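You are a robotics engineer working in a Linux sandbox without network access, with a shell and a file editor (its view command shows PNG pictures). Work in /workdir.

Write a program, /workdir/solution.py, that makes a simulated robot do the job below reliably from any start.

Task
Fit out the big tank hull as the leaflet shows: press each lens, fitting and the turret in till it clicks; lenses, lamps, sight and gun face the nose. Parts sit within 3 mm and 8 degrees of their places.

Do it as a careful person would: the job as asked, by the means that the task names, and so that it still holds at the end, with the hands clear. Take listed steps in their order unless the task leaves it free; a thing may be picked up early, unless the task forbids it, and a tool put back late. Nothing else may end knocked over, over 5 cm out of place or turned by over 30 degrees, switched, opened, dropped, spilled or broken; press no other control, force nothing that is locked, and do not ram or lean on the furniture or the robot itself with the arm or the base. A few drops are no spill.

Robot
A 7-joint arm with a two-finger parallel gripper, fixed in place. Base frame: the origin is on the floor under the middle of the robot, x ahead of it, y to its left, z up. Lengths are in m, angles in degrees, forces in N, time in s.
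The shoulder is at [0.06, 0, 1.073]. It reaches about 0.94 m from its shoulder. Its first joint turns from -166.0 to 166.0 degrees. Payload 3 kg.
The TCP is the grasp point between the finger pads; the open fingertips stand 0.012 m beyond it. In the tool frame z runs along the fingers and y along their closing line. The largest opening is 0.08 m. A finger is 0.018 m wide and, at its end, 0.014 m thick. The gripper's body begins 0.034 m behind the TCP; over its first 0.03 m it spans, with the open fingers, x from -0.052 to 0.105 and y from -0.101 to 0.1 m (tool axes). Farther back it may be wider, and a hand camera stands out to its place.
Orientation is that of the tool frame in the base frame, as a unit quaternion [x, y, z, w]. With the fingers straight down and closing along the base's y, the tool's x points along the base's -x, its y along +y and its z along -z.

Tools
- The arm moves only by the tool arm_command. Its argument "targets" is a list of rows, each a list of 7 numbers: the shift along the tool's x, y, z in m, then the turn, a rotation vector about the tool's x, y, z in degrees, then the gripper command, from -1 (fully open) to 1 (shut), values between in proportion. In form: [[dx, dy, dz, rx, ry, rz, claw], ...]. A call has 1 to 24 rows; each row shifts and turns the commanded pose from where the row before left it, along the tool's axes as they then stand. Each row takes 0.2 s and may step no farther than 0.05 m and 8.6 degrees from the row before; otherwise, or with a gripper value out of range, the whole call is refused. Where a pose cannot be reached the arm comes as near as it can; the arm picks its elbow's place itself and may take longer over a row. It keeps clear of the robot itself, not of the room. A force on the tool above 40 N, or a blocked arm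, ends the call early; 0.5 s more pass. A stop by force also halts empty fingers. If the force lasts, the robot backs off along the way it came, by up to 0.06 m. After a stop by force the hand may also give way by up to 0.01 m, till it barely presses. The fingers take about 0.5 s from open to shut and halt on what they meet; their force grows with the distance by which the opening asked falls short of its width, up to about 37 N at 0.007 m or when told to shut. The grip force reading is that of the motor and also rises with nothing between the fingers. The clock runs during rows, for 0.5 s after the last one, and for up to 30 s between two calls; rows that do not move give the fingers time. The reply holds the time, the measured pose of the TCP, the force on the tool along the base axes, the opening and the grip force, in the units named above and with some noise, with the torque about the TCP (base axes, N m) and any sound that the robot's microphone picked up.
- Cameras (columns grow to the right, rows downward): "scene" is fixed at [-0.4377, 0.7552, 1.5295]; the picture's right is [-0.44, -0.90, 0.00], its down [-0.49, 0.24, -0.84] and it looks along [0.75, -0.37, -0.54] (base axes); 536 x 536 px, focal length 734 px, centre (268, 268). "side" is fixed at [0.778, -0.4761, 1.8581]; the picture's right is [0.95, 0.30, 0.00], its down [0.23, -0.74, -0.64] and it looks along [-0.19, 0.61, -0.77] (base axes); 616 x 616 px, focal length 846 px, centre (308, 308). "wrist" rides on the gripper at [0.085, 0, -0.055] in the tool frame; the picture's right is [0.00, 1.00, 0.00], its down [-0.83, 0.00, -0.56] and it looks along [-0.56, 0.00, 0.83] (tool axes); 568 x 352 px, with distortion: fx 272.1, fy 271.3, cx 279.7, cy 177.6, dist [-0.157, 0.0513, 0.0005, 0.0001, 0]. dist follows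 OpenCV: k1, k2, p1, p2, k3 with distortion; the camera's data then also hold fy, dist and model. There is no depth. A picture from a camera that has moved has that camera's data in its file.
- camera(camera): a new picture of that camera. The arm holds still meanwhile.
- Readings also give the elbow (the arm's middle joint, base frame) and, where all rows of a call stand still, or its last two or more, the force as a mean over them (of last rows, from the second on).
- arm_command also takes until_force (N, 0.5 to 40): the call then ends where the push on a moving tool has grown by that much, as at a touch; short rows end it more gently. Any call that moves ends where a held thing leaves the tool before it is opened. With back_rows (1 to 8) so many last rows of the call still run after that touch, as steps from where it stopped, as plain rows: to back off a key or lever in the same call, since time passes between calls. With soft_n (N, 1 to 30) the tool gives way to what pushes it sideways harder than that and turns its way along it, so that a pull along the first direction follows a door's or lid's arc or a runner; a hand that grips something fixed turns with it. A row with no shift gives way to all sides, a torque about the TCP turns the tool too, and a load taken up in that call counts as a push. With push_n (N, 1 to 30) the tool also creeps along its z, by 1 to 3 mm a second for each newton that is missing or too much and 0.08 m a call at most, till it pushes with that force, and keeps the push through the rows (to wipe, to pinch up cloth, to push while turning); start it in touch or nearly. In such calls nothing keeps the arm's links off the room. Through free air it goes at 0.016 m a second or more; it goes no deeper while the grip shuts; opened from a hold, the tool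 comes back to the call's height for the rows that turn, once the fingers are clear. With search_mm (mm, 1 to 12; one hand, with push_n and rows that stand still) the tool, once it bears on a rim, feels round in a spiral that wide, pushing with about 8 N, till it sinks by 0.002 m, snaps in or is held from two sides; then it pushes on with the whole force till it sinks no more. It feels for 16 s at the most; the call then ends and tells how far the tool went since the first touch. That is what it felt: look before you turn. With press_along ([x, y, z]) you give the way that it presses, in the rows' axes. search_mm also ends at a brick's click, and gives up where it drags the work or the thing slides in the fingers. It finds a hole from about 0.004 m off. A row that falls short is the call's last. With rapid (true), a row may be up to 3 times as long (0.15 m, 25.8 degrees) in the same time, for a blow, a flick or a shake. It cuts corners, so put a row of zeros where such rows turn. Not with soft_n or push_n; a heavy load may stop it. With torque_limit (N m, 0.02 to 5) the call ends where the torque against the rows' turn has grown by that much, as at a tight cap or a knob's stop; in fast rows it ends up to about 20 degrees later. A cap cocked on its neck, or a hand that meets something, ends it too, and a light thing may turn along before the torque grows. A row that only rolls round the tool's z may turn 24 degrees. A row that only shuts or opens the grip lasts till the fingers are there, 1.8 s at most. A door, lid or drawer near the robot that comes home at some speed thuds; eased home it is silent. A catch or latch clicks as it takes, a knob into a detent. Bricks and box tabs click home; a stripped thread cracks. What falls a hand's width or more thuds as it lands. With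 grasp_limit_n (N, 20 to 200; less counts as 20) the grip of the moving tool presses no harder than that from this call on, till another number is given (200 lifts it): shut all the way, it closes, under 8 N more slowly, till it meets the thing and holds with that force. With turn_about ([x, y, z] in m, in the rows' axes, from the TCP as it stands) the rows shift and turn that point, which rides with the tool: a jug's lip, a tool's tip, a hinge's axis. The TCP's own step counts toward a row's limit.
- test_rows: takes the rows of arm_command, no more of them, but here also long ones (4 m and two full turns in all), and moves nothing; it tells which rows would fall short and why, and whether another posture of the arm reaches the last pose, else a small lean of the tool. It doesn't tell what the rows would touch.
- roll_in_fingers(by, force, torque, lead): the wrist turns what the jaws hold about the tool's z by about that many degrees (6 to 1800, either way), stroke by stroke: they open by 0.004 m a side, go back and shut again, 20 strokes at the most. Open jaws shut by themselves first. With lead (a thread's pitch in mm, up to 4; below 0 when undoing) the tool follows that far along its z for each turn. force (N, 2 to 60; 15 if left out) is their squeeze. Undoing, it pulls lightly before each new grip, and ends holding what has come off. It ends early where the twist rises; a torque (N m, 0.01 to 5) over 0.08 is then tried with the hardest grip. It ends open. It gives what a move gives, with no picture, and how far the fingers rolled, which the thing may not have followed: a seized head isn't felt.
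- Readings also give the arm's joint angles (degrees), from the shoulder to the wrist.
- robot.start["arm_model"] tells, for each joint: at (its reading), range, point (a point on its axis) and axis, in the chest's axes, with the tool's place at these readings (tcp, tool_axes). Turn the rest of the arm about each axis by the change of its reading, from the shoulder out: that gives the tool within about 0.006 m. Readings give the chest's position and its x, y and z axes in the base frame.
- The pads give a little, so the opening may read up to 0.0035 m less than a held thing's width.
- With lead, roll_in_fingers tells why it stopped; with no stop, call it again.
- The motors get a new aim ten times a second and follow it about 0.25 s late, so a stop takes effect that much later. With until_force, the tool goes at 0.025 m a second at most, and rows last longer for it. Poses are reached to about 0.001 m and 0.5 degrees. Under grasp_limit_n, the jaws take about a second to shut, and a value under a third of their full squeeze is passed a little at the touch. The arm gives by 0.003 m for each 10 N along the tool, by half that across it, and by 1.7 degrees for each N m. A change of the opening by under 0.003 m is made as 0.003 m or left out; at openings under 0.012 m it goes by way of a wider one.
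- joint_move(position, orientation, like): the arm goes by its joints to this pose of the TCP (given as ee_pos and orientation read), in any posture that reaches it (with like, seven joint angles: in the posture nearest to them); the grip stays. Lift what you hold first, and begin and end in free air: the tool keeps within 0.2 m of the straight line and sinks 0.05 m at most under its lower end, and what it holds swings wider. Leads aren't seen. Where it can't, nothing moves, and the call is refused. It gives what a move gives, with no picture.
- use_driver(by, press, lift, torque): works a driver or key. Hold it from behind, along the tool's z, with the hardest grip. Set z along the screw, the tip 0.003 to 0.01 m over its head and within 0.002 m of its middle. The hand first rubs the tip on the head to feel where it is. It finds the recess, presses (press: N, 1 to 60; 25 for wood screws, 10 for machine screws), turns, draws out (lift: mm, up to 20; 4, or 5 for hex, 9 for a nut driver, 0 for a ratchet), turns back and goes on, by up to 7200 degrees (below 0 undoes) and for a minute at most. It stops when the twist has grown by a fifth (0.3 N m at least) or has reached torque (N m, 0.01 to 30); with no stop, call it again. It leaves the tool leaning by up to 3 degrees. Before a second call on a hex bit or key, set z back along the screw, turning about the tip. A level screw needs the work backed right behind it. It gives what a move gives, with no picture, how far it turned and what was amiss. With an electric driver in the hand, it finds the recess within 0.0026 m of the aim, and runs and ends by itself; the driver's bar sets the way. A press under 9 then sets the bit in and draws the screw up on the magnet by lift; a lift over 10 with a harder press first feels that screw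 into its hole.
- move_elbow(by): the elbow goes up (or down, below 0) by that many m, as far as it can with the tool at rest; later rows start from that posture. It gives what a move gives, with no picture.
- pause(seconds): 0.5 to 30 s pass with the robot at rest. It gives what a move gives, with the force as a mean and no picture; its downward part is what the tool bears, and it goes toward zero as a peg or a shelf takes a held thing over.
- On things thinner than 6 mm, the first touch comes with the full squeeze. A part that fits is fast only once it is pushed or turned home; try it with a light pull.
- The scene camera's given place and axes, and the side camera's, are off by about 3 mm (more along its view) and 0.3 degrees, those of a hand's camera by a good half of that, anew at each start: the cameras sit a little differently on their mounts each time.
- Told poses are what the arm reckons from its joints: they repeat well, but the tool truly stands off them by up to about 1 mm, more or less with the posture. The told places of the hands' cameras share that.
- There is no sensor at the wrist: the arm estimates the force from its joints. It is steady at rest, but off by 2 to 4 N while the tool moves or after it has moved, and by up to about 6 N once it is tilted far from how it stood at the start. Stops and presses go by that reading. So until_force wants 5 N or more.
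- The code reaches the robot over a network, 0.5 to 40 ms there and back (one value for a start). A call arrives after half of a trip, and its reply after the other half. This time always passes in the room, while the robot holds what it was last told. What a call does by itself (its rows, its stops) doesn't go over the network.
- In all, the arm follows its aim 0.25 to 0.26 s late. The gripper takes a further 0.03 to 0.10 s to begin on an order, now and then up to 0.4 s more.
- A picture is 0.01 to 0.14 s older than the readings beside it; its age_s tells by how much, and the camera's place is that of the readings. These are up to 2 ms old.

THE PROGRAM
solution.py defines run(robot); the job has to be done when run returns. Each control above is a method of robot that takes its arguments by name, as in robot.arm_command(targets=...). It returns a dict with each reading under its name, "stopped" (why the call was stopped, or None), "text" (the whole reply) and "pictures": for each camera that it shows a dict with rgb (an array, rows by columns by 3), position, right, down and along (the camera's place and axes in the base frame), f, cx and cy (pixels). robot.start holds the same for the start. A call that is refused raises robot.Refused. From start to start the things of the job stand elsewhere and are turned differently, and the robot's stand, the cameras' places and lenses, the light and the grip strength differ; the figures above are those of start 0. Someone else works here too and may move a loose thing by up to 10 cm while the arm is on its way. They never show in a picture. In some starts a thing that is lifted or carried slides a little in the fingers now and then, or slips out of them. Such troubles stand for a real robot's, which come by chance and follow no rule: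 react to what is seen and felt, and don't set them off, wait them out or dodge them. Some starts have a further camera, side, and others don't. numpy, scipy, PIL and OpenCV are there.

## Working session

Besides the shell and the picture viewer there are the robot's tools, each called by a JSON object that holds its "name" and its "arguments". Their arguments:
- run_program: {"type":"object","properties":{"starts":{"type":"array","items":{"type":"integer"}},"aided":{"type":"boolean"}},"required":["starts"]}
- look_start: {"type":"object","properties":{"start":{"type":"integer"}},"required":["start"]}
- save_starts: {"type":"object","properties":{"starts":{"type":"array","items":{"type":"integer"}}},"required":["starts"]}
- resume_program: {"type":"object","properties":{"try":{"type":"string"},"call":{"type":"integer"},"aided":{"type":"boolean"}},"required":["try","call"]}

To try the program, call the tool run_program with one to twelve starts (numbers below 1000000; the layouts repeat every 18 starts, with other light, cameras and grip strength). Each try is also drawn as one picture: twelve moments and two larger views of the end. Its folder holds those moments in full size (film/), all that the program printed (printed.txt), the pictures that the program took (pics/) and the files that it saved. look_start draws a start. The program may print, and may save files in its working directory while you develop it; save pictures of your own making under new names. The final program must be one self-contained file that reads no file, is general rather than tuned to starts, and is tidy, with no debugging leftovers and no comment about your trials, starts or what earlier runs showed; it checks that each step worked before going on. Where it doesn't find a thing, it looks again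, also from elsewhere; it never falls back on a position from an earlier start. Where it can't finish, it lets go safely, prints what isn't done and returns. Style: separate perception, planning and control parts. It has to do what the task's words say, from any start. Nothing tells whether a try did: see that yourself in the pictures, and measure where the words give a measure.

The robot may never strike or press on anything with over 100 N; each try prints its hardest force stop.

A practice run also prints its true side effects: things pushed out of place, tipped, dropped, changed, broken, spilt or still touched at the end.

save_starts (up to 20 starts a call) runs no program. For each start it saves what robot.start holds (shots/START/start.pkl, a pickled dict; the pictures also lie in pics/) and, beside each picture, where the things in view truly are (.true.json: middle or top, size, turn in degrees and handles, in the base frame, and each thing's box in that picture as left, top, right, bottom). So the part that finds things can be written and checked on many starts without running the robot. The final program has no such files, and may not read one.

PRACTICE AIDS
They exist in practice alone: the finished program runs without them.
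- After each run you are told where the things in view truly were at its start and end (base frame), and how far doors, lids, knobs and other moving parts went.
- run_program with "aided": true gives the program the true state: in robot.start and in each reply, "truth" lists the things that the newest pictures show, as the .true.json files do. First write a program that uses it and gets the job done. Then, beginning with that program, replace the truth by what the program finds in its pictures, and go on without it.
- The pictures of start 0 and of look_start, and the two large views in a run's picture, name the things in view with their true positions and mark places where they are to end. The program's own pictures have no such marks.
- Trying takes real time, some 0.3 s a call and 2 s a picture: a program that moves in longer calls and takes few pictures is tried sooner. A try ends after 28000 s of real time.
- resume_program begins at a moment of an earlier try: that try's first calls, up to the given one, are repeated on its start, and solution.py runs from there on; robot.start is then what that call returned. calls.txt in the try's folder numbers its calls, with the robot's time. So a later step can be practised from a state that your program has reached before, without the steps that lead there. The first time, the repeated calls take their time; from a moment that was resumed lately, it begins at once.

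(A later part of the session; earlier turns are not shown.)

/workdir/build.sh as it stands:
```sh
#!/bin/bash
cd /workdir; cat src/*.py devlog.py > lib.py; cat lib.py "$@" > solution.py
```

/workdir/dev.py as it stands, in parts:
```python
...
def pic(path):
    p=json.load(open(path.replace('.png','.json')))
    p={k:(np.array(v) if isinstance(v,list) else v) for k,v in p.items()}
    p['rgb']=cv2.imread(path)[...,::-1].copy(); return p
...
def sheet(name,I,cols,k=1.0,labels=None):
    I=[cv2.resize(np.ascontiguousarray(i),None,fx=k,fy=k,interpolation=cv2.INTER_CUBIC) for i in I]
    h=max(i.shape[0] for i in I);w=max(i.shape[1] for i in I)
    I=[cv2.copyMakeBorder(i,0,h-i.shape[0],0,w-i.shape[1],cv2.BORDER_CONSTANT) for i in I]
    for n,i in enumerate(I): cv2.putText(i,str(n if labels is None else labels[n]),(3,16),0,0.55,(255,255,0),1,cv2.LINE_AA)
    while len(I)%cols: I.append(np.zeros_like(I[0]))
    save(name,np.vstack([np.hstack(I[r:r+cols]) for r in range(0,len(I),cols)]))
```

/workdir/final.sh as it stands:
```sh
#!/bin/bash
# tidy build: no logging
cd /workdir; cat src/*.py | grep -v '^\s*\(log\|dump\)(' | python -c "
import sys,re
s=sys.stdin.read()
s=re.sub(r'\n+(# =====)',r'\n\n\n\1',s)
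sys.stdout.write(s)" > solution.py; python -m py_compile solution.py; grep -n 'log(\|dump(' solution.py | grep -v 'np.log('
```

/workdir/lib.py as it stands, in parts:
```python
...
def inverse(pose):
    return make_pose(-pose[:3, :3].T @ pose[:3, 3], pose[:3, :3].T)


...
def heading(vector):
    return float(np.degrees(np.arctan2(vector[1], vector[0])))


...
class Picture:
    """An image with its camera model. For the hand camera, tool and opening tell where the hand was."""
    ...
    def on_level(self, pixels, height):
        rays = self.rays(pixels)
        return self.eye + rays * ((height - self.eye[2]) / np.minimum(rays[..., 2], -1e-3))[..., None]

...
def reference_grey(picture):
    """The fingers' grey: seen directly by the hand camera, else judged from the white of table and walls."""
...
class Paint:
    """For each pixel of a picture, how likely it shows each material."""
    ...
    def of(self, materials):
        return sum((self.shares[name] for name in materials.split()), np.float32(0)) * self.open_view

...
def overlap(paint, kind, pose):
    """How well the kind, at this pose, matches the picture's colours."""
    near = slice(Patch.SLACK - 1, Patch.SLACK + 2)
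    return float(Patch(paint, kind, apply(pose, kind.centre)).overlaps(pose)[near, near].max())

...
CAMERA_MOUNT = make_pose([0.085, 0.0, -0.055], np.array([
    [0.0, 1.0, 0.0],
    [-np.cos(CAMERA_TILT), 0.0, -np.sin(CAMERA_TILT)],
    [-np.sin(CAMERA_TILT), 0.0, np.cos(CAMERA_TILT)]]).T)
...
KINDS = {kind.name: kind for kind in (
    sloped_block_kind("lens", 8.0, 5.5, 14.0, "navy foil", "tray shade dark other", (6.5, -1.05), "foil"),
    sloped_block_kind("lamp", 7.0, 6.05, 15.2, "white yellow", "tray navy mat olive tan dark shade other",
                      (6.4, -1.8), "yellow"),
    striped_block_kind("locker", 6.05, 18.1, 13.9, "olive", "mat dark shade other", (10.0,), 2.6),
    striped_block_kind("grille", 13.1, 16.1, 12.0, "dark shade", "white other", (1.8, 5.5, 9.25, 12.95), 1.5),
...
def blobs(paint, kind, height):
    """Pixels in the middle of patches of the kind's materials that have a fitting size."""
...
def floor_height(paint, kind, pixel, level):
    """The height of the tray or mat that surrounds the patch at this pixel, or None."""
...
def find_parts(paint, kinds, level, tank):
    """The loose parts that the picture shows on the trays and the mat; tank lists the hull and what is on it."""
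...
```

```bash
cd /workdir; head -c 6000 runs/027_start135/calls.txt; echo; python - <<'E'
import dev,glob
f=sorted(glob.glob('runs/027_start135/pics/*wrist.png'))[:24]
I=[dev.pic(x)['rgb'] for x in f]
dev.sheet('s135',I,4,0.85,[x.split('/')[-1][:3] for x in f])
E
```

```text
1 0.1 s camera
2 0.1 s camera
3 3.7 s arm_command
4 3.7 s camera
5 6.8 s arm_command
6 6.8 s camera
7 10.4 s arm_command
8 10.4 s camera
9 13.9 s arm_command
10 13.9 s camera
11 14.9 s arm_command
12 14.9 s camera
13 16.0 s arm_command
14 16.0 s camera
15 18.1 s arm_command
16 18.1 s camera
17 21.1 s arm_command
18 21.1 s camera
19 26.4 s arm_command
20 26.4 s camera
21 31.0 s arm_command
22 31.0 s camera
23 37.8 s arm_command
24 37.8 s camera
25 42.4 s arm_command
26 44.3 s arm_command
27 45.0 s arm_command
28 46.0 s arm_command
29 46.0 s camera
30 46.9 s arm_command
31 48.6 s arm_command
32 48.6 s camera
33 49.4 s arm_command
34 50.1 s arm_command
35 50.8 s arm_command
36 51.5 s arm_command
37 52.2 s arm_command
38 53.0 s arm_command
39 53.7 s arm_command
40 54.4 s arm_command
41 55.1 s arm_command
42 55.8 s arm_command
43 56.5 s arm_command
44 57.2 s arm_command
45 58.0 s arm_command
46 58.7 s arm_command
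47 59.4 s arm_command
48 60.1 s arm_command
49 61.3 s arm_command
50 62.4 s arm_command
51 62.4 s camera
52 63.4 s arm_command
53 64.3 s arm_command
54 65.0 s arm_command
55 65.9 s arm_command
56 66.6 s arm_command
57 67.3 s arm_command
58 68.0 s arm_command
59 68.8 s arm_command
60 69.5 s arm_command
61 70.2 s arm_command
62 70.9 s arm_command
63 71.6 s arm_command
64 72.3 s arm_command
65 73.0 s arm_command
66 73.8 s arm_command
67 74.5 s arm_command
68 75.2 s arm_command
69 75.9 s arm_command
70 76.6 s arm_command
71 77.3 s arm_command
72 78.0 s arm_command
73 78.8 s arm_command
74 78.8 s camera
75 79.5 s arm_command
76 80.3 s arm_command
77 81.1 s arm_command
78 81.8 s arm_command
79 82.5 s arm_command
80 83.2 s arm_command
81 83.9 s arm_command
82 84.6 s arm_command
83 85.3 s arm_command
84 86.1 s arm_command
85 86.8 s arm_command
86 87.5 s arm_command
87 88.2 s arm_command
88 89.0 s arm_command
89 89.7 s arm_command
90 90.4 s arm_command
91 91.2 s arm_command
92 91.9 s arm_command
93 92.6 s arm_command
94 93.3 s arm_command
95 94.0 s arm_command
96 94.9 s arm_command
97 94.9 s camera
98 101.5 s arm_command
99 101.5 s camera
100 108.1 s arm_command
101 108.1 s camera
102 114.8 s arm_command
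103 114.8 s camera
104 122.1 s arm_command
105 122.1 s camera
106 130.4 s arm_command
107 130.4 s camera
108 134.7 s arm_command
109 134.7 s camera
110 139.7 s arm_command
111 139.7 s camera
112 146.5 s arm_command
113 146.5 s camera
114 151.2 s arm_command
115 151.2 s camera
116 155.4 s arm_command
117 155.4 s camera
118 161.6 s arm_command
119 161.6 s camera
120 166.5 s arm_command
121 166.5 s camera
122 174.6 s arm_command
123 174.6 s camera
124 177.5 s arm_command
125 177.5 s camera
126 181.8 s arm_command
127 181.8 s camera
128 185.8 s arm_command
129 185.9 s camera
130 191.9 s arm_command
131 191.9 s camera
132 196.5 s arm_command
133 196.5 s camera
134 201.3 s arm_command
135 201.3 s camera
136 206.3 s arm_command
137 206.3 s camera
138 211.6 s arm_command
139 211.6 s camera
140 216.7 s arm_command
141 216.7 s camera
142 223.9 s arm_command
143 223.9 s camera
144 229.0 s arm_command
145 229.0 s camera
146 234.2 s arm_command
147 234.2 s camera
148 237.0 s arm_command
149 237.0 s camera
150 239.9 s arm_command
151 239.9 s camera
152 245.8 s arm_command
153 245.8 s camera
154 249.7 s arm_command
155 251.7 s arm_command
156 252.4 s arm_command
157 253.5 s arm_command
158 253.5 s camera
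159 254.4 s arm_command
160 256.5 s arm_command
161 256.5 s camera
162 257.3 s arm_command
163 258.0 s arm_command
164 258.7 s arm_command
165 259.5 s arm_command
166 260.2 s arm_command
167 260.9 s arm_command
168 261.6 s arm_command
169 262.3 s arm_command
170 263.0 s arm_command
171 263.7 s arm_command
172 264.4 s arm_command
173 265.4 s arm_command
174 266.5 s arm_command
175 267.6 s arm_command
176 267.6 s camera
177 273.5 s arm_command
178 273.5 s camera
179 279.7 s arm_command
180 279.7 s camera
181 285.9 s arm_command
182 285.9 s camera
183 291.0 s arm_command
184 291.0 s camera
185 300.1 s arm_command
186 300.1 s camera
187 306.3 s arm_command
188 306.3 s camera
189 312.4 s arm_command
190 312.4 s camera
191 319.7 s arm_command
192 319.7 s camera
193 323.6 s arm_command
194 323.6 s camera
195 328.5 s arm_command
196 328.5 s camera
197 334.8 s arm_command
198 334.8 s camera
199 340.5 s arm_command
200 340.5 s camera
201 349.2 s arm_command
202 349.2 s camera
203 356.1 s arm_command
204 356.1 s camera
205 364.4 s arm_command
206 364.5 s camera
207 368.6 s arm_command
208 368.6 s camera
209 374.0 s arm_command
210 374.0 s camera
211 379.5 s arm_command
212 379.5 s camera
213 384.7 s arm_command
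214 384.7 s camera
215 391.1 s arm_command
216 391.1 s camera
217 397.3 s arm_command
218 397.3 s camera
219 402.9 s arm_command
220 402.9 s camera
221 410.4 s arm_command
222 410.4 s camera
223 414.9 s arm_command
224 414.9 s camera
225 419.8 s arm_command
226 419.8 s camera
227 427.8 s arm_command
228 427.8 s camera
229 433.1 s arm_command
230 433.1 s camera
231 443.1 s arm_command
232 443.1 s camera
233 449.3 s arm_command
234 449.3 s camera
235 455.6 s arm_command
236 455.6 s camera
237 462.3 s arm_command
238 462.3 s camera
239 465.7 s arm_command
240 465.7 s camera
241 469.2 s arm_command
242 469.3 s camera
243 473.2 s arm_command
244 473.2 s camera
245 479.9 s arm_command
246 479.9 s camera
247 488.2 s arm_command
248 488.2 s camera
249 495.1 s arm_command
250 495.1 s camera
251 501.8 s arm_command
252 501.8 s camera
253 508.9 s arm_command
254 508.9 s camera
255 513.1 s arm_command
256 513.1 s camera
257 518.8 s arm_command
258 518.8 s camera
259 529.0 s arm_command
260 529.0 s camera
261 539.9 s arm_command
262 539.9 s camera
263 546.3 s arm_command
264 546.3 s camera
265 555.5 s arm_command
266 555.5 s camera
267 560.4 s arm_command
268 560.5 s camera
269 564.5 s arm_command
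270 566.4 s arm_command
271 567.1 s arm_command
272 568.1 s arm_command
273 568.1 s camera
274 569.0 s arm_command
275 571.5 s arm_command
276 571.5 s camera
277 573.2 s arm_command
278 574.1 s arm_command
279 574.8 s arm_command
```

View /workdir/v/s135.png

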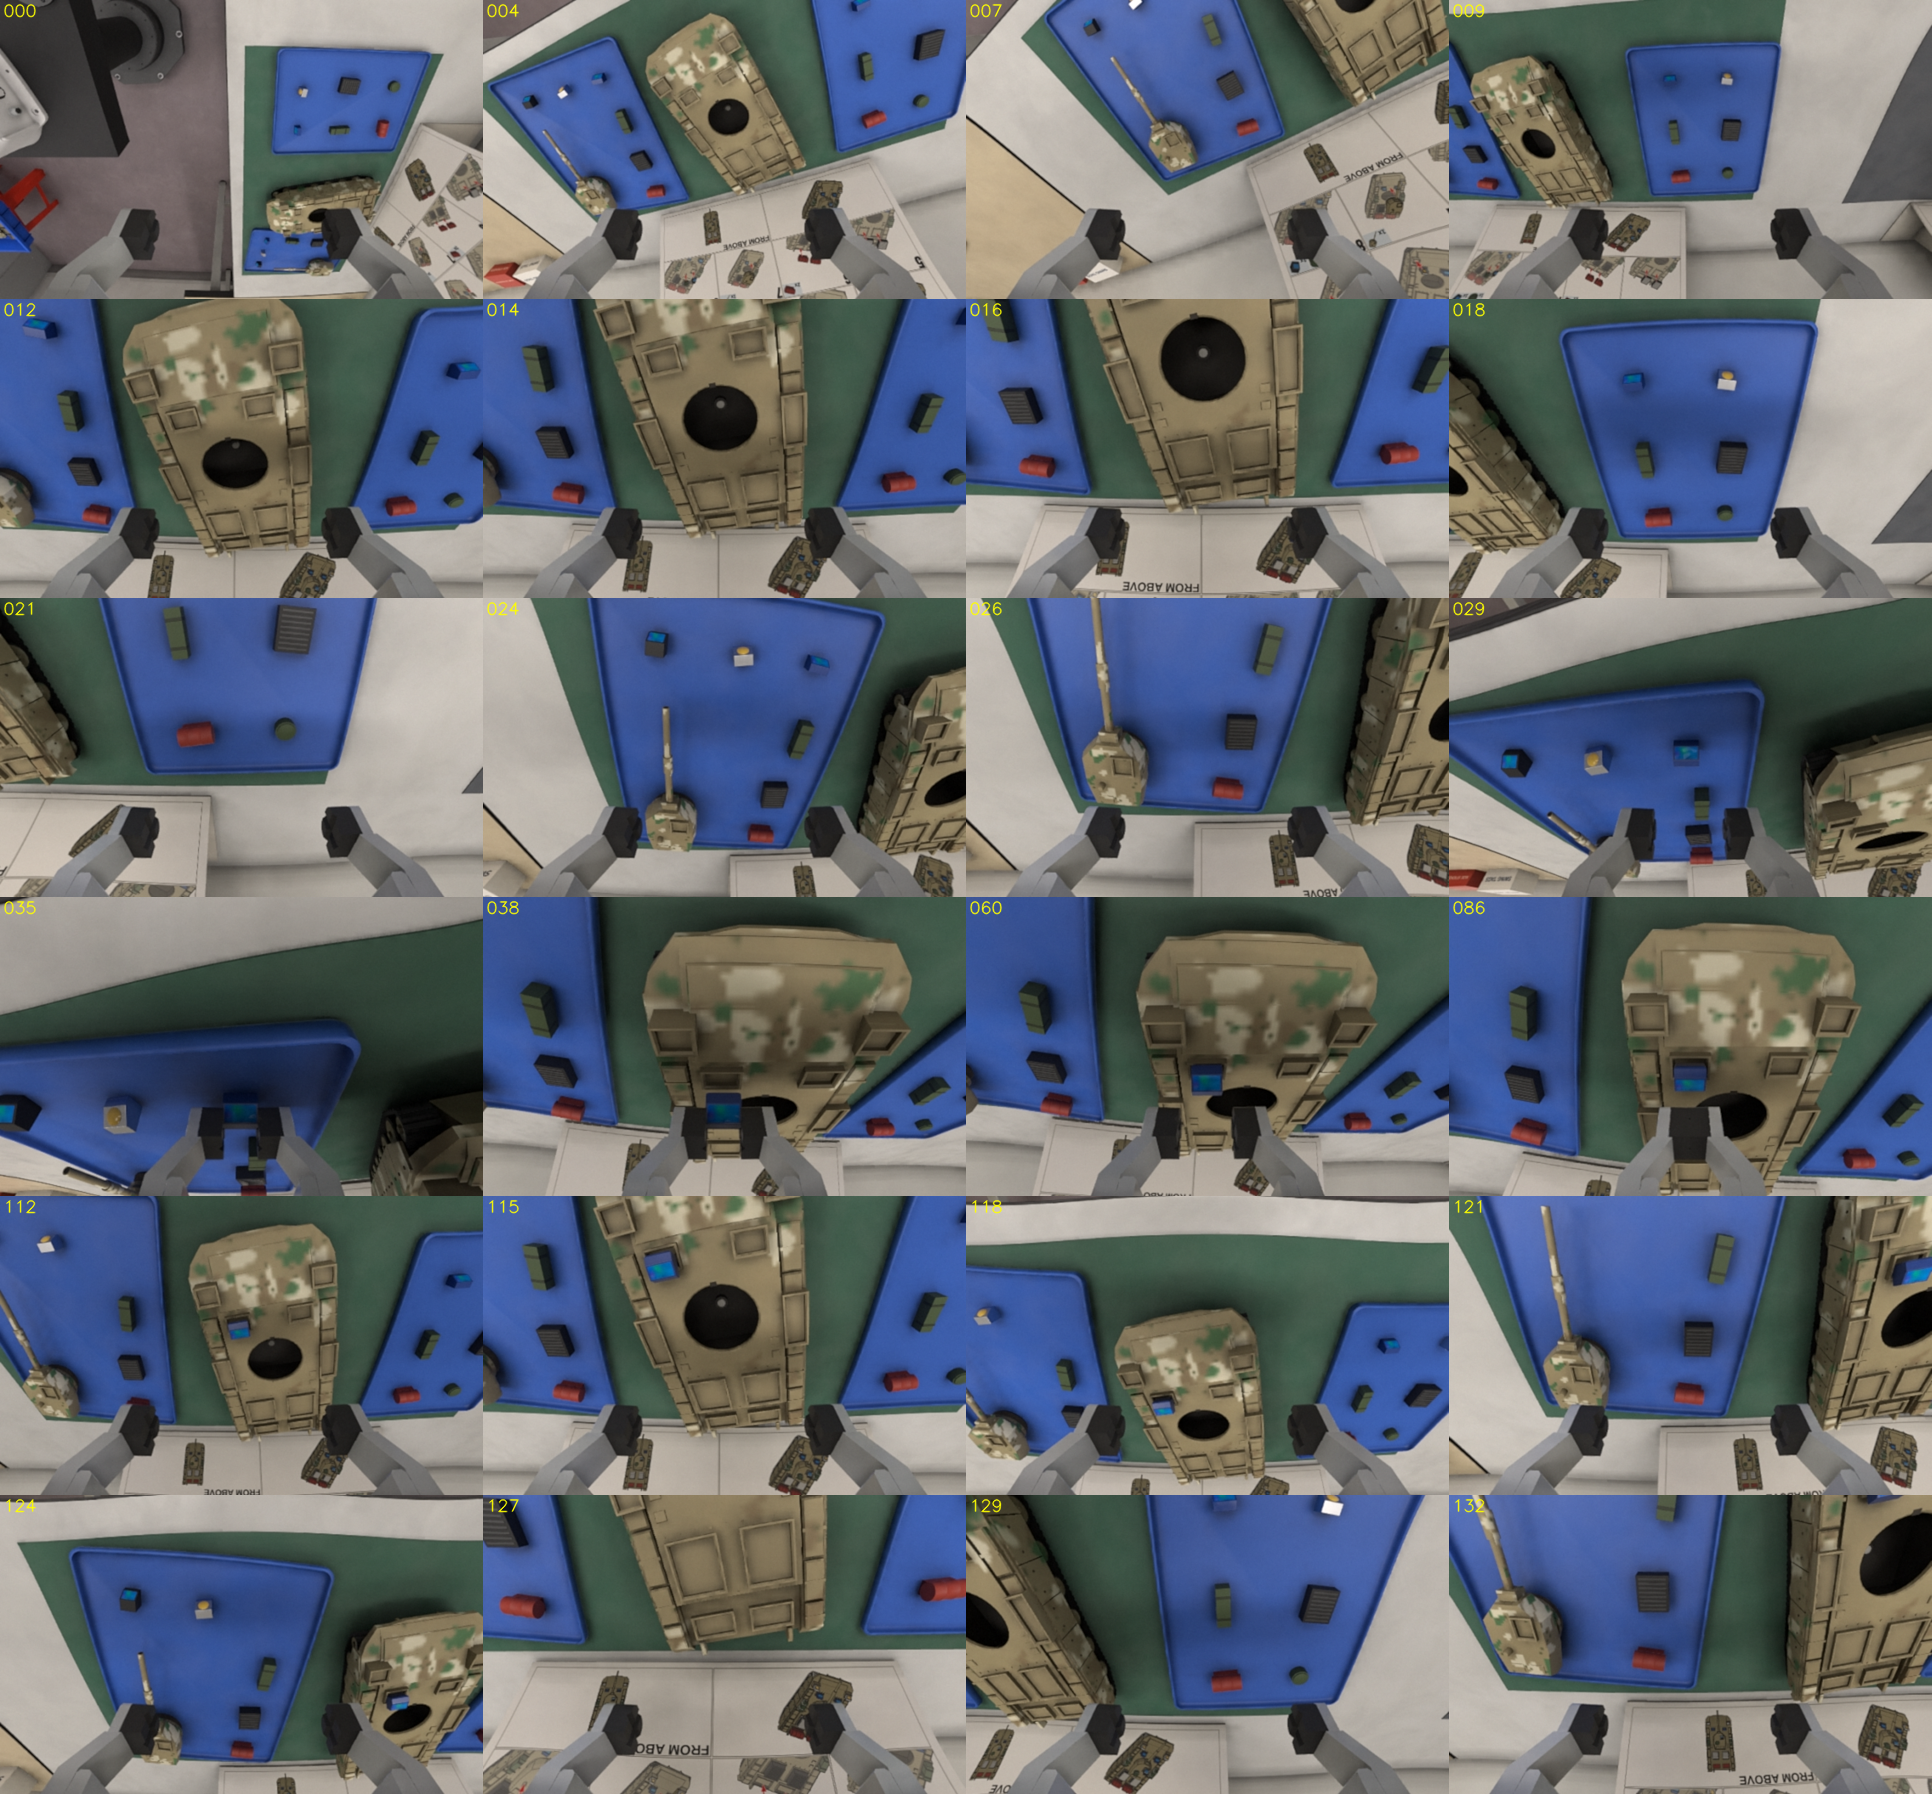

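```bash
cd /workdir; sed -n 1,248p src/20_edges.py
```

```text
# ================================================== perception: pictures and edge models

class Picture:
    """An image with its camera model. For the hand camera, tool and opening tell where the hand was."""

    def __init__(self, data, pose=None, tool=None, opening=0.08):
        self.rgb = np.asarray(data["rgb"], np.float32)
        if pose is None:
            axes = np.stack([data["right"], data["down"], data["along"]], axis=1)
            pose = make_pose(data["position"], Rotation.from_matrix(axes).as_matrix())
        self.pose, self.tool, self.opening = pose, tool, opening
        self.focal = np.array([data["f"], data.get("fy", data["f"])], float)
        self.centre = np.array([data["cx"], data["cy"]], float) - 0.5
        self.dist = np.asarray(data.get("dist", np.zeros(5)), float)
        self.size = np.array(self.rgb.shape[1::-1])

    @property
    def eye(self):
        return self.pose[:3, 3]

    def _distort(self, x, y):
        k1, k2, p1, p2, k3 = self.dist
        r2 = x * x + y * y
        gain = 1 + r2 * (k1 + r2 * (k2 + r2 * k3))
        return (x * gain + 2 * p1 * x * y + p2 * (r2 + 2 * x * x),
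                y * gain + p1 * (r2 + 2 * y * y) + 2 * p2 * x * y)

    def project(self, points):
        local = (points - self.eye) @ self.pose[:3, :3]
        depth = np.maximum(local[..., 2], 1e-3)
        x, y = self._distort(np.clip(local[..., 0] / depth, -3, 3), np.clip(local[..., 1] / depth, -3, 3))
        return np.stack([x, y], axis=-1) * self.focal + self.centre

    def rays(self, pixels):
        seen = (np.asarray(pixels, float) - self.centre) / self.focal
        ideal = seen.copy()
        for _ in range(15):
            ideal += seen - np.stack(self._distort(ideal[..., 0], ideal[..., 1]), axis=-1)
        return unit(np.concatenate([ideal, np.ones_like(ideal[..., :1])], axis=-1) @ self.pose[:3, :3].T)

    def on_level(self, pixels, height):
        rays = self.rays(pixels)
        return self.eye + rays * ((height - self.eye[2]) / np.minimum(rays[..., 2], -1e-3))[..., None]

    def inside(self, pixels, margin=3):
        return np.all((pixels > margin) & (pixels < self.size - 1 - margin), axis=-1)

    def colours(self, pixels):
        flat = np.ascontiguousarray(pixels, np.float32).reshape(-1, 2)
        grid = np.resize(flat, (-(-len(flat) // 512) * 512, 2)).reshape(-1, 512, 2)
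        found = cv2.remap(self.rgb, grid, None, cv2.INTER_CUBIC, borderMode=cv2.BORDER_REPLICATE)
        return found.reshape(-1, 3)[:len(flat)].reshape(pixels.shape[:-1] + (3,))

    def behind_fingers(self, points, margin=0.6 * MM):
        """Which points the fingers hide from the hand camera."""
        hidden = np.zeros(points.shape[:-1], bool)
        if self.tool is not None:
            to_tool = inverse(self.tool)
            eye, local = apply(to_tool, self.eye), apply(to_tool, points)
            for low, high in finger_boxes(self.opening):
                hidden |= sight_crosses_box(eye, local, low - margin, high + margin)
        return hidden

    def shows(self, points):
        return self.inside(self.project(points)) & ~self.behind_fingers(points)

    def open_view(self):
        """An image that is 0 where the fingers are, and 1 elsewhere."""
        view = np.ones(self.rgb.shape[:2], np.float32)
        if self.tool is not None:
            for low, high in finger_boxes(self.opening):
                fill_outline(view, self.project(apply(self.tool, box_corners(*zip(low, high)))), 0.0)
        return view


def fill_outline(image, pixels, value):
    cv2.fillConvexPoly(image, cv2.convexHull(np.rint(np.clip(pixels, -2000, 2000)).astype(np.int32)), value)


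def sight_crosses_box(eye, points, low, high):
    step = points - eye
    step = np.where(np.abs(step) < 1e-9, 1e-9, step)
    a, b = (low - eye) / step, (high - eye) / step
    enter, leave = np.minimum(a, b).max(axis=-1), np.maximum(a, b).min(axis=-1)
    return (enter < leave) & (enter < 1.0) & (leave > 0.0)


class Edges:
    """Short straight pieces of a thing's edges.

    faces holds the normals on both sides: a piece shows if one faces the eye, or, on a rounded
    surface (outline), if only one does. bright points to the lighter side where that is known.
    """

    def __init__(self):
        self.ends, self.faces = np.zeros((0, 2, 3)), np.zeros((0, 2, 3))
        self.bright, self.outline = np.zeros((0, 3)), np.zeros(0, bool)

    def add(self, a, b, faces=(Z, Z), bright=(0, 0, 0), outline=False, piece=4 * MM, trim=0.7 * MM):
        a, b = np.asarray(a, float), np.asarray(b, float)
        a, b = a + trim * unit(b - a), b - trim * unit(b - a)
        count = max(1, round(np.linalg.norm(b - a) / piece))
        points = np.linspace(a, b, count + 1)
        self.ends = np.concatenate([self.ends, np.stack([points[:-1], points[1:]], axis=1)])
        self.faces = np.concatenate([self.faces, np.tile(unit(faces), (count, 1, 1))])
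        self.bright = np.concatenate([self.bright, np.tile(bright, (count, 1))])
        self.outline = np.concatenate([self.outline, np.full(count, outline)])
        return self

    def join(self, other, pose):
        """Add another model's pieces, set at the pose."""
        self.ends = np.concatenate([self.ends, apply(pose, other.ends)])
        self.faces = np.concatenate([self.faces, other.faces @ pose[:3, :3].T])
        self.bright = np.concatenate([self.bright, other.bright @ pose[:3, :3].T])
        self.outline = np.concatenate([self.outline, other.outline])
        return self

    def showing(self, picture, pose, blocks=()):
        """Indices of the pieces that the picture can show; blocks are (pose, low, high) of things in the way."""
        ends = apply(pose, self.ends)
        middle = ends.mean(axis=1)
        toward = unit(picture.eye - middle)
        facing = np.einsum("nfk,nk->nf", self.faces @ pose[:3, :3].T, toward)
        seen = np.where(self.outline, facing.prod(axis=1) < 0, facing.max(axis=1) > 0.08)
        seen &= np.abs((unit(ends[:, 1] - ends[:, 0]) * toward).sum(axis=1)) < 0.93
        seen &= picture.shows(ends).all(axis=1)
        for block_pose, low, high in blocks:
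            back = inverse(block_pose)
            seen &= ~sight_crosses_box(apply(back, picture.eye), apply(back, middle), low, high)
        return np.flatnonzero(seen)


class EdgeScan:
    """How strong an edge the picture has at each offset across the pieces of a posed model."""

    STEP = 0.5

    def __init__(self, picture, edges, pose, reach, blocks=()):
        self.picture = picture
        self.index = edges.showing(picture, pose, blocks)
        ends = apply(pose, edges.ends[self.index])
        self.points = ends.mean(axis=1)
        self.pixels = picture.project(self.points)
        half = 0.5 * (picture.project(ends[:, 1]) - picture.project(ends[:, 0]))
        self.normal = unit(half)[:, ::-1] * [1, -1]
        self.offsets = np.arange(-reach, reach + 0.01, self.STEP)
        if not len(self.index):
            self.strength = np.zeros((0, len(self.offsets)))
            return
        across = np.arange(-reach - self.STEP, reach + self.STEP + 0.01, self.STEP)
        along = np.linspace(-0.8, 0.8, 5)
        grid = (self.pixels[:, None, None] + across[None, :, None, None] * self.normal[:, None, None]
                + along[None, None, :, None] * half[:, None, None])
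        profile = picture.colours(grid).mean(axis=2)
        level = profile.mean(axis=(1, 2), keepdims=True) + 40.0
        slope = (profile[:, 2:] - profile[:, :-2]) / (2 * self.STEP * level)
        bright = edges.bright[self.index] @ pose[:3, :3].T
        side = np.sign(((picture.project(self.points + MM * bright) - self.pixels) * self.normal).sum(axis=1))
        self.strength = np.where(side[:, None] == 0, np.sqrt((slope ** 2).mean(axis=2)),
                                 np.maximum(side[:, None] * slope.mean(axis=2), 0.0))

    def motion(self, moved_points):
        """Offsets across the pieces, in pixels, were their middles at moved_points."""
        return ((self.picture.project(moved_points) - self.pixels) * self.normal).sum(axis=-1)

    def peaks(self, width):
        """For each piece the offset and the strength of the best edge near it."""
        s = self.strength
        is_peak = (s[:, 1:-1] >= s[:, :-2]) & (s[:, 1:-1] > s[:, 2:])
        merit = is_peak * clarity(s[:, 1:-1]) * np.exp(-0.5 * (self.offsets[1:-1] / width) ** 2)
        best, rows = merit.argmax(axis=1) + 1, np.arange(len(s))
        left, top, right = s[rows, best - 1], s[rows, best], s[rows, best + 1]
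        fine = np.clip(0.5 * (right - left) / np.maximum(2 * top - left - right, 1e-9), -1, 1)
        return self.offsets[best] + self.STEP * fine, top * (merit[rows, best - 1] > 0)


def clarity(strength):
    """Edge strength squeezed to 0..1, so that faint edges count beside strong ones."""
    return strength / (strength + 0.04)


@dataclass
class Fit:
    pose: np.ndarray
    support: float      # share of the model's visible pieces that lie on an edge of the picture
    pieces: int


def fit_edges(pictures, edges, guess, spread, blocks=()):
    """The pose near guess that lays the model's edges on those of the pictures.

    spread holds how far off the guess may be: three shifts and three turns.
    """
    spread = np.maximum(np.asarray(spread, float), 1e-7)
    random = np.random.default_rng(0)

    def posed(state):
        change = state * spread
        return make_pose(guess[:3, 3] + change[:3], turn(change[3:], 1.0) @ guess[:3, :3])

    def scan(state, reach):
        pose = posed(state)
        scans = [EdgeScan(picture, edges, pose, reach, blocks) for picture in pictures]
        nudges = [posed(state + 0.01 * way) @ inverse(pose) for way in np.eye(6)]
        slopes = [np.stack([s.motion(apply(nudge, s.points)) / 0.01 for nudge in nudges], axis=1) for s in scans]
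        return scans, np.concatenate(slopes)

    state = np.zeros(6)
    for scale in (1.0, 0.35):
        _, slope = scan(state, 1.0)
        if len(slope) < 4:
            return Fit(guess, 0.0, 0)
        reach = float(np.clip(np.ceil(2.5 * scale * np.linalg.norm(slope, axis=1).max()), 3, 40))
        scans, slope = scan(state, reach)
        table = clarity(np.concatenate([s.strength for s in scans])).astype(np.float32)
        state = state + best_shift(table, slope / EdgeScan.STEP, state, scale, random)

    for width in (1.5, 1.0, 0.8, 0.8):
        scans, slope = scan(state, 3.0)
        if len(slope) < 4:
            return Fit(guess, 0.0, 0)
        offset, strength = map(np.concatenate, zip(*(s.peaks(width) for s in scans)))
        step = np.zeros(6)
        for _ in range(4):
            miss = offset - slope @ step
            weight = clarity(strength) ** 2 / (1 + (miss / (0.5 * width)) ** 2) ** 2 / 0.3 ** 2
            step = np.linalg.solve((slope.T * weight) @ slope + np.eye(6), (slope.T * weight) @ offset - state)
        state = state + step
    on_edge = (np.abs(offset - slope @ step) < 0.8) & (strength > 0.015)
    return Fit(posed(state), float(on_edge.mean()), len(on_edge))


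def best_shift(table, slope, state, scale, random):
    """Search, from coarse to fine, for the change of state that gathers most edge strength."""
    rows, middle = np.arange(len(table)), table.shape[1] // 2
    typical = max(float(np.median(np.linalg.norm(slope, axis=1))), 1e-3)
    seeds = np.zeros((1, 6))
    for radius in 1.2 * scale * 0.55 ** np.arange(6):
        blur = max(0.25 * radius * typical, 0.8)
        soft = cv2.GaussianBlur(table, (2 * int(3 * blur) + 1, 1), blur)
        tries = seeds[random.integers(len(seeds), size=1500)] + radius * random.normal(size=(1500, 6))
        tries = np.concatenate([seeds, tries])
        columns = np.clip(np.rint(tries @ slope.T).astype(int) + middle, 0, table.shape[1] - 1)
        merit = soft[rows, columns].mean(axis=1) - 0.002 * ((state + tries) ** 2).sum(axis=1)
        seeds = tries[np.argsort(-merit)[:20]]
    return seeds[0]
```

```bash
cd /workdir; ./build.sh; cat devlog.py; cat > t13.py <<'E'
import sys,time,glob,json
import lib
from lib import *
import dev
lib.log=lambda *a:None
run=sys.argv[1]
def P(n,op=0.08):
    d=dev.pic('runs/%s/pics/%s_wrist.png'%(run,n))
    p=Picture(d);tool=p.pose@inverse(CAMERA_MOUNT)
    return Picture(d,p.pose,tool,op)
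ims=[]
for n in sys.argv[2:]:
    p=P(n);paint=Paint(p);k=KINDS['lens']
    print(n,'grey',reference_grey(p))
    for px in blobs(paint,k,0.7415):
        print('  blob',px,floor_height(paint,k,px,0.7415),p.on_level(px,.75), np.linalg.norm(p.on_level(px,.75)-p.eye))
    for t in find_parts(paint,[k],0.7415,[]):
        print('  ',t.place,round(heading(t.pose[:3,0])),round(t.merit,2),round(overlap(paint,k,t.pose),2))
    m=np.dstack([paint.of('navy'),paint.of('foil'),paint.of('tray')*.5])*255
    ims+=[p.rgb.astype(np.uint8),m.astype(np.uint8)]
dev.sheet('t13',ims,2,1.5)
E
OMP_NUM_THREADS=1 python t13.py 027_start135 018 112 118; ./final.sh
```

```text
def log(*a):
    def f(x):
        if isinstance(x,(float,np.floating)): return '%.3g'%x
        if isinstance(x,np.ndarray): return '['+' '.join('%.1f'%v if abs(x).max()>1.5 else '%.3f'%v for v in x.ravel())+']'
        return str(x)
    if not any(not isinstance(x,str) or x for x in a): return
    with open('log.txt','a') as o: o.write(' '.join(map(f,a))+'\n')


def dump(tag,picture,**kw):
    import pickle
    with open('dump.pkl','ab') as o: pickle.dump((tag,picture.rgb.astype(np.uint8),{k:v for k,v in vars(picture).items() if k!='rgb'},kw),o)
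018 grey [ 0.01649305 -0.02085289  4.8726125 ]
  blob [137.21428571  47.51785714] 0.7452000000000001 [0.1427595  0.54458003 0.75      ] 0.20655460647031207
  blob [217.88        93.17454545] 0.7452000000000001 [0.09235131 0.57729727 0.75      ] 0.19575986370547932
  blob [162.03703704 147.06481481] 0.7452000000000001 [0.14189006 0.6187121  0.75      ] 0.22649969946542017
   [0.09299217 0.57952242 0.74519848] 5 0.62 0.77
   [0.1407016  0.61322202 0.74517955] 101 0.18 0.49
   [0.14128091 0.61562266 0.74518969] 134 0.11 0.48
   [0.14249387 0.61367369 0.74522584] 156 0.1 0.41
112 grey [ 0.01600737 -0.00622231  4.784911  ]
  blob [187.63157895  26.36842105] 0.7452000000000001 [0.38848194 0.52923881 0.75      ] 0.2223137352253247
  blob [192.66055046 115.47706422] 0.7452000000000001 [0.39516203 0.59821949 0.75      ] 0.23876856240795885
  blob [537.37748344  97.9205298 ] 0.7452000000000001 [0.09759029 0.57734313 0.75      ] 0.3155796064572295
  blob [159.74590164 136.3852459 ] 0.7452000000000001 [0.42848028 0.61694989 0.75      ] 0.2576479558360721
  blob [282.29885057 160.97126437] None [0.32018588 0.64319347 0.75      ] 0.24755421709720074
  blob [493.23809524 172.98412698] 0.7452000000000001 [0.10345566 0.65632696 0.75      ] 0.33616086030617387
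  blob [557.80327869 173.26229508] 0.7452000000000001 [0.02737511 0.6565968  0.75      ] 0.3902237940836741
  blob [ 15.31333333 191.38      ] 0.7452000000000001 [0.61630241 0.67934124 0.75      ] 0.3972996789565713
  blob [160.1969697  193.83333333] 0.7452000000000001 [0.44430345 0.68141006 0.75      ] 0.29532671355914586
  blob [ 93.48 228.12] 0.7452000000000001 [0.54324608 0.73388955 0.75      ] 0.3757526043576451
  blob [523.41666667 227.83333333] 0.7452000000000001 [0.02048091 0.73811173 0.75      ] 0.4313494132722477
   [0.09752678 0.57782874 0.74517129] 2 0.75 0.83
   [0.42907331 0.61760517 0.7452119 ] 100 0.16 0.54
   [0.42745054 0.61507341 0.74519352] 123 0.17 0.48
   [0.42216499 0.60938004 0.74517736] 163 0.11 0.45
   [0.10280674 0.66033957 0.74523279] -79 0.18 0.46
   [0.10307702 0.66126008 0.74523806] -104 0.08 0.43
118 grey [ 0.01556053 -0.01261704  4.876053  ]
  blob [148.78426966 155.33483146] 0.7452000000000001 [0.3910721  0.56062832 0.75      ] 0.23362512976716038
  blob [437.0491453  177.31837607] 0.7452000000000001 [0.15261223 0.58165893 0.75      ] 0.2581178688127643
  blob [495.85416667 174.01041667] 0.7452000000000001 [0.09644433 0.57803236 0.75      ] 0.28983140463377094
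  blob [126.5 207.5] 0.7452000000000001 [0.42886494 0.6158157  0.75      ] 0.27975542908513984
  blob [531.37234043 228.61702128] 0.7452000000000001 [0.01900178 0.64764707 0.75      ] 0.37565330393295493
  blob [455.22222222 241.05555556] 0.7452000000000001 [0.10235684 0.66282321 0.75      ] 0.3306983429384292
  blob [123.5862069  247.79310345] 0.7452000000000001 [0.45244947 0.67261423 0.75      ] 0.326622780041143
  blob [ 55.39130435 255.2173913 ] 0.7452000000000001 [0.5455848  0.69091469 0.75      ] 0.3928787227702486
  blob [232.70754717 252.73584906] None [0.33467413 0.67511416 0.75      ] 0.28755100843073855
  blob [  3.97058824 260.        ] None [0.61883088 0.7026273  0.75      ] 0.4507578312332981
  blob [ 72.90909091 280.36363636] 0.7452000000000001 [0.54731114 0.73941946 0.75      ] 0.42451878045129104
   [0.39447518 0.55157811 0.74516602] 95 0.08 0.53
   [0.39350412 0.55619934 0.74519224] 112 0.13 0.49
   [0.39622984 0.55532216 0.74521621] 160 0.09 0.46
   [0.15027889 0.57293676 0.74515458] -94 0.14 0.51
   [0.14814216 0.57616178 0.74515907] 177 0.13 0.47
   [0.15047186 0.57557412 0.74515662] -124 0.13 0.49
   [0.09653355 0.57813709 0.74520212] 1 0.72 0.82
   [0.09621077 0.57749909 0.74519707] 20 0.31 0.73
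```

```bash
cd /workdir; python - <<'E'
import dev,glob,numpy as np
R='runs/027_start135/pics/%s_wrist.png'
I=[];L=[]
for n,(x,y) in (('029',(278,182)),('035',(283,250)),('038',(283,235)),('060',(283,215)),('086',(283,210)),('112',(280,157)),('115',(210,82)),('121',(540,90))):
    r=dev.pic(R%n)['rgb'];r=np.pad(r,((60,60),(60,60),(0,0)))
    I.append(r[y+60-45:y+60+45,x+60-45:x+60+45]);L.append(n)
dev.sheet('z',I,4,5,L)
f=sorted(glob.glob('runs/027_start135/pics/*wrist.png'))
print([x.split('/')[-1][:3] for x in f])
E
```

```text
['000', '004', '007', '009', '012', '014', '016', '018', '021', '024', '026', '029', '035', '038', '060', '086', '112', '115', '118', '121', '124', '127', '129', '132', '134', '137', '139', '142', '144', '147', '149', '151', '154', '156', '159', '161', '163', '166', '168', '171', '173', '175', '178', '180', '182', '188', '191', '207', '209', '212', '214', '216', '219', '221', '223', '226', '228', '230', '232', '235', '237', '239', '242', '244', '246', '248', '251', '253', '255', '257', '260', '262', '264', '266', '269', '271', '273', '275', '278', '280', '282', '284', '286', '289', '291', '293', '295', '297', '300', '302', '304', '307', '309', '311', '316', '319', '336', '341', '344', '361', '366', '369', '385', '391', '394', '410', '412', '417', '421', '438', '443', '446', '464', '469', '472', '489', '494', '497', '515', '520', '527', '532', '536', '557', '562', '565', '585', '590', '593', '611', '613', '615', '617', '619', '622', '624', '626', '628', '630', '632', '634', '636', '638', '640', '642', '644', '647', '649', '651', '653', '655', '657', '659', '661', '663', '665', '667', '669', '672', '674', '676', '678', '680', '682', '685', '692', '699', '701', '703', '705', '708', '713', '720', '722', '724', '726', '729', '734', '741', '743', '745',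 '747', '749', '751', '753', '755', '758', '760', '762', '764', '766', '768', '770', '772', '774', '776', '779', '781', '783', '785', '787', '789', '791', '793', '795', '797', '800', '802', '804', '806', '808', '810', '812', '814', '816', '818', '820', '822', '825', '827', '829', '831', '833', '835', '837', '839']
```

View /workdir/v/z.png

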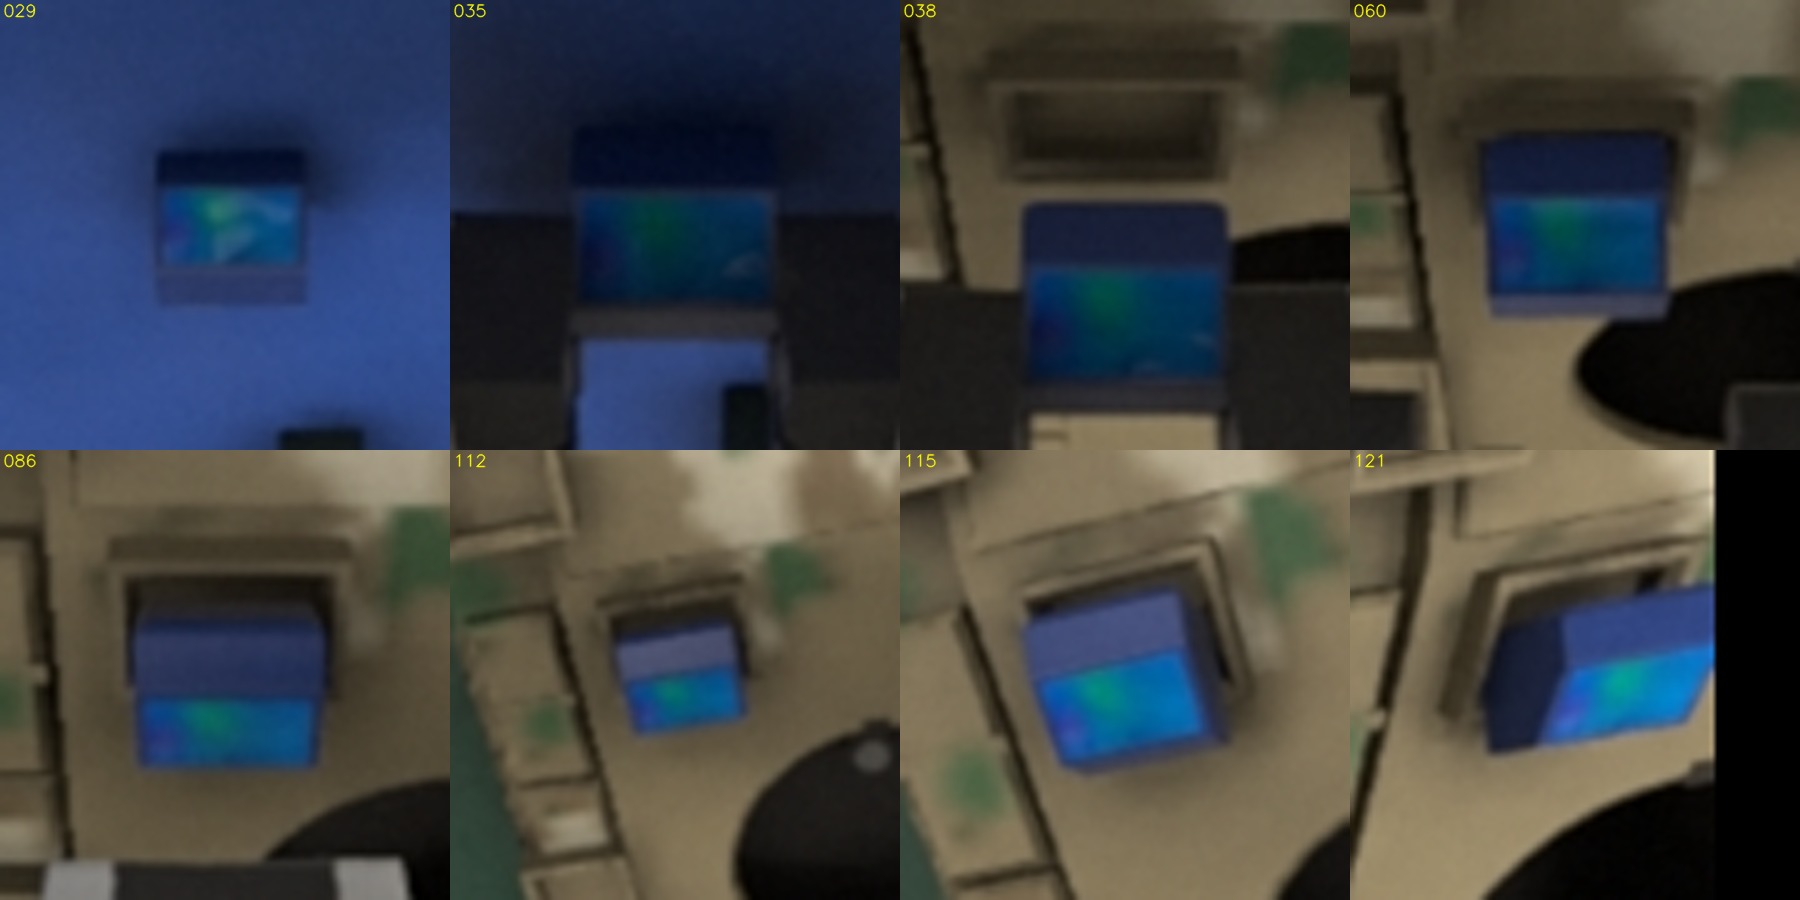

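```bash
cd /workdir; cp solution.py final_027b.py; cp -r src src_027; ./build.sh; python - <<'E'
import dev,glob
f=sorted(glob.glob('runs/027_start138/pics/*wrist.png'))
print(len(f),[x.split('/')[-1][:3] for x in f])
E
grep -n camera runs/027_start138/calls.txt | sed -n '35,60p' | tr '\n' ';'
```

```text
143 ['000', '004', '007', '009', '012', '014', '016', '018', '021', '023', '026', '029', '035', '038', '057', '063', '066', '085', '091', '094', '113', '119', '122', '140', '146', '149', '164', '169', '173', '191', '197', '200', '219', '224', '227', '247', '252', '256', '275', '280', '284', '302', '306', '311', '313', '316', '318', '320', '325', '329', '349', '370', '372', '374', '377', '379', '381', '383', '385', '387', '389', '392', '394', '396', '398', '400', '402', '405', '407', '409', '411', '413', '415', '417', '419', '421', '424', '426', '428', '430', '432', '434', '437', '439', '441', '443', '445', '447', '449', '451', '453', '456', '458', '460', '462', '464', '466', '468', '470', '473', '475', '477', '479', '481', '483', '485', '487', '489', '492', '494', '496', '498', '500', '502', '504', '507', '509', '511', '513', '515', '517', '519', '521', '523', '525', '528', '530', '532', '534', '536', '538', '540', '542', '544', '546', '549', '551', '553', '555', '557', '559', '561', '563']
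196:196 199.2 s camera;199:199 203.4 s camera;217:217 219.4 s camera;222:222 226.5 s camera;225:225 229.4 s camera;243:243 244.5 s camera;248:248 250.4 s camera;251:251 256.6 s camera;268:268 272.6 s camera;272:272 278.8 s camera;277:277 283.2 s camera;279:279 286.8 s camera;281:281 289.6 s camera;283:283 292.4 s camera;285:285 296.6 s camera;290:290 303.2 s camera;293:293 306.6 s camera;313:313 321.7 s camera;333:333 336.3 s camera;335:335 337.4 s camera;337:337 339.2 s camera;339:339 342.0 s camera;341:341 344.4 s camera;343:343 347.1 s camera;345:345 350.1 s camera;347:347 352.4 s camera;
```

{"name": "run_program", "arguments": {"starts": [135,138]}}

```text
start 135: the program ran to its end; ended at 390 s after 373 calls; force stops 0; side effects: none; picture: runs/028_start135/film.png
truly, at the start (base frame, m): big tank hull middle [0.288, 0.658, 0.769], turned 11.0 degrees; foil lens block middle [0.096, 0.577, 0.752], turned 5.0 degrees; foil lens block middle [0.439, 0.546, 0.752], turned -12.0 degrees; model headlamp middle [0.021, 0.576, 0.753], turned -7.0 degrees; model headlamp middle [0.499, 0.54, 0.753], turned 4.0 degrees; big stowage locker middle [0.094, 0.657, 0.752], turned 4.0 degrees; big stowage locker middle [0.441, 0.616, 0.752], turned -10.0 degrees; engine grille middle [0.009, 0.656, 0.752], turned -4.0 degrees; engine grille middle [0.457, 0.69, 0.752], turned -2.0 degrees; model fuel drum middle [0.087, 0.742, 0.756], turned 7.0 degrees; model fuel drum middle [0.465, 0.757, 0.756], turned -11.0 degrees; big gun turret middle [0.567, 0.665, 0.767], turned -6.0 degrees; foil gun sight middle [0.563, 0.53, 0.753], turned -11.0 degrees; round cupola middle [0.007, 0.741, 0.751], turned 1.0 degrees; blue kitting tray middle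 [0.049, 0.662, 0.747], turned 1.0 degrees
truly, at the end (base frame, m): big tank hull middle [0.288, 0.655, 0.769], turned 11.0 degrees; foil lens block middle [0.273, 0.593, 0.8], turned 12.0 degrees; foil lens block middle [0.324, 0.603, 0.8], turned 11.0 degrees; model headlamp middle [0.259, 0.562, 0.8], turned 11.0 degrees; model headlamp middle [0.35, 0.58, 0.8], turned 11.0 degrees; big stowage locker middle [0.239, 0.643, 0.801], turned 11.0 degrees; big stowage locker middle [0.337, 0.663, 0.801], turned 11.0 degrees; engine grille middle [0.255, 0.708, 0.8], turned 11.0 degrees; engine grille middle [0.298, 0.716, 0.8], turned 12.0 degrees; model fuel drum middle [0.247, 0.752, 0.797], turned 12.0 degrees; model fuel drum middle [0.288, 0.76, 0.797], turned 13.0 degrees; big gun turret middle [0.299, 0.599, 0.804], turned 12.0 degrees; foil gun sight middle [0.281, 0.634, 0.827], turned 11.0 degrees; round cupola middle [0.297, 0.662, 0.825], turned -29.0 degrees; leaflet middle [0.293, 0.904, 0.883], turned 0.0 degrees; blue kitting tray middle [0.049, 0.662, 0.747], turned 1.0 degrees
All parts have clicked home.

start 138: the program ran to its end; ended at 346 s after 349 calls; force stops 0; side effects: none; picture: runs/028_start138/film.png
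truly, at the start (base frame, m): big tank hull middle [0.612, 0.403, 0.769], turned -61.0 degrees; foil lens block middle [0.399, 0.435, 0.752], turned -33.0 degrees; foil lens block middle [0.65, 0.179, 0.752], turned -53.0 degrees; model headlamp middle [0.339, 0.48, 0.753], turned -45.0 degrees; model headlamp middle [0.691, 0.135, 0.753], turned -37.0 degrees; big stowage locker middle [0.447, 0.499, 0.752], turned -34.0 degrees; big stowage locker middle [0.697, 0.231, 0.752], turned -51.0 degrees; engine grille middle [0.379, 0.55, 0.752], turned -42.0 degrees; engine grille middle [0.757, 0.277, 0.752], turned -43.0 degrees; model fuel drum middle [0.494, 0.57, 0.756], turned -31.0 degrees; model fuel drum middle [0.808, 0.322, 0.756], turned -52.0 degrees; big gun turret middle [0.825, 0.186, 0.767], turned -47.0 degrees; foil gun sight middle [0.734, 0.086, 0.753], turned -52.0 degrees; round cupola middle [0.43, 0.618, 0.751], turned -37.0 degrees
truly, at the end (base frame, m): big tank hull middle [0.61, 0.403, 0.769], turned -61.0 degrees; foil lens block middle [0.547, 0.397, 0.8], turned -61.0 degrees; foil lens block middle [0.573, 0.352, 0.8], turned -60.0 degrees; model headlamp middle [0.513, 0.401, 0.8], turned -61.0 degrees; model headlamp middle [0.558, 0.321, 0.8], turned -61.0 degrees; big stowage locker middle [0.584, 0.446, 0.801], turned -61.0 degrees; big stowage locker middle [0.633, 0.358, 0.801], turned -61.0 degrees; engine grille middle [0.65, 0.451, 0.8], turned -61.0 degrees; engine grille middle [0.672, 0.412, 0.8], turned -61.0 degrees; model fuel drum middle [0.69, 0.472, 0.797], turned 119.0 degrees; model fuel drum middle [0.711, 0.435, 0.797], turned -61.0 degrees; big gun turret middle [0.56, 0.375, 0.804], turned -61.0 degrees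; foil gun sight middle [0.588, 0.403, 0.827], turned -61.0 degrees; round cupola middle [0.62, 0.396, 0.825], turned -63.0 degrees; leaflet middle [0.796, 0.554, 0.883], turned -45.0 degrees; blue kitting tray middle [0.414, 0.53, 0.747], turned -37.0 degrees
All parts have clicked home.
```

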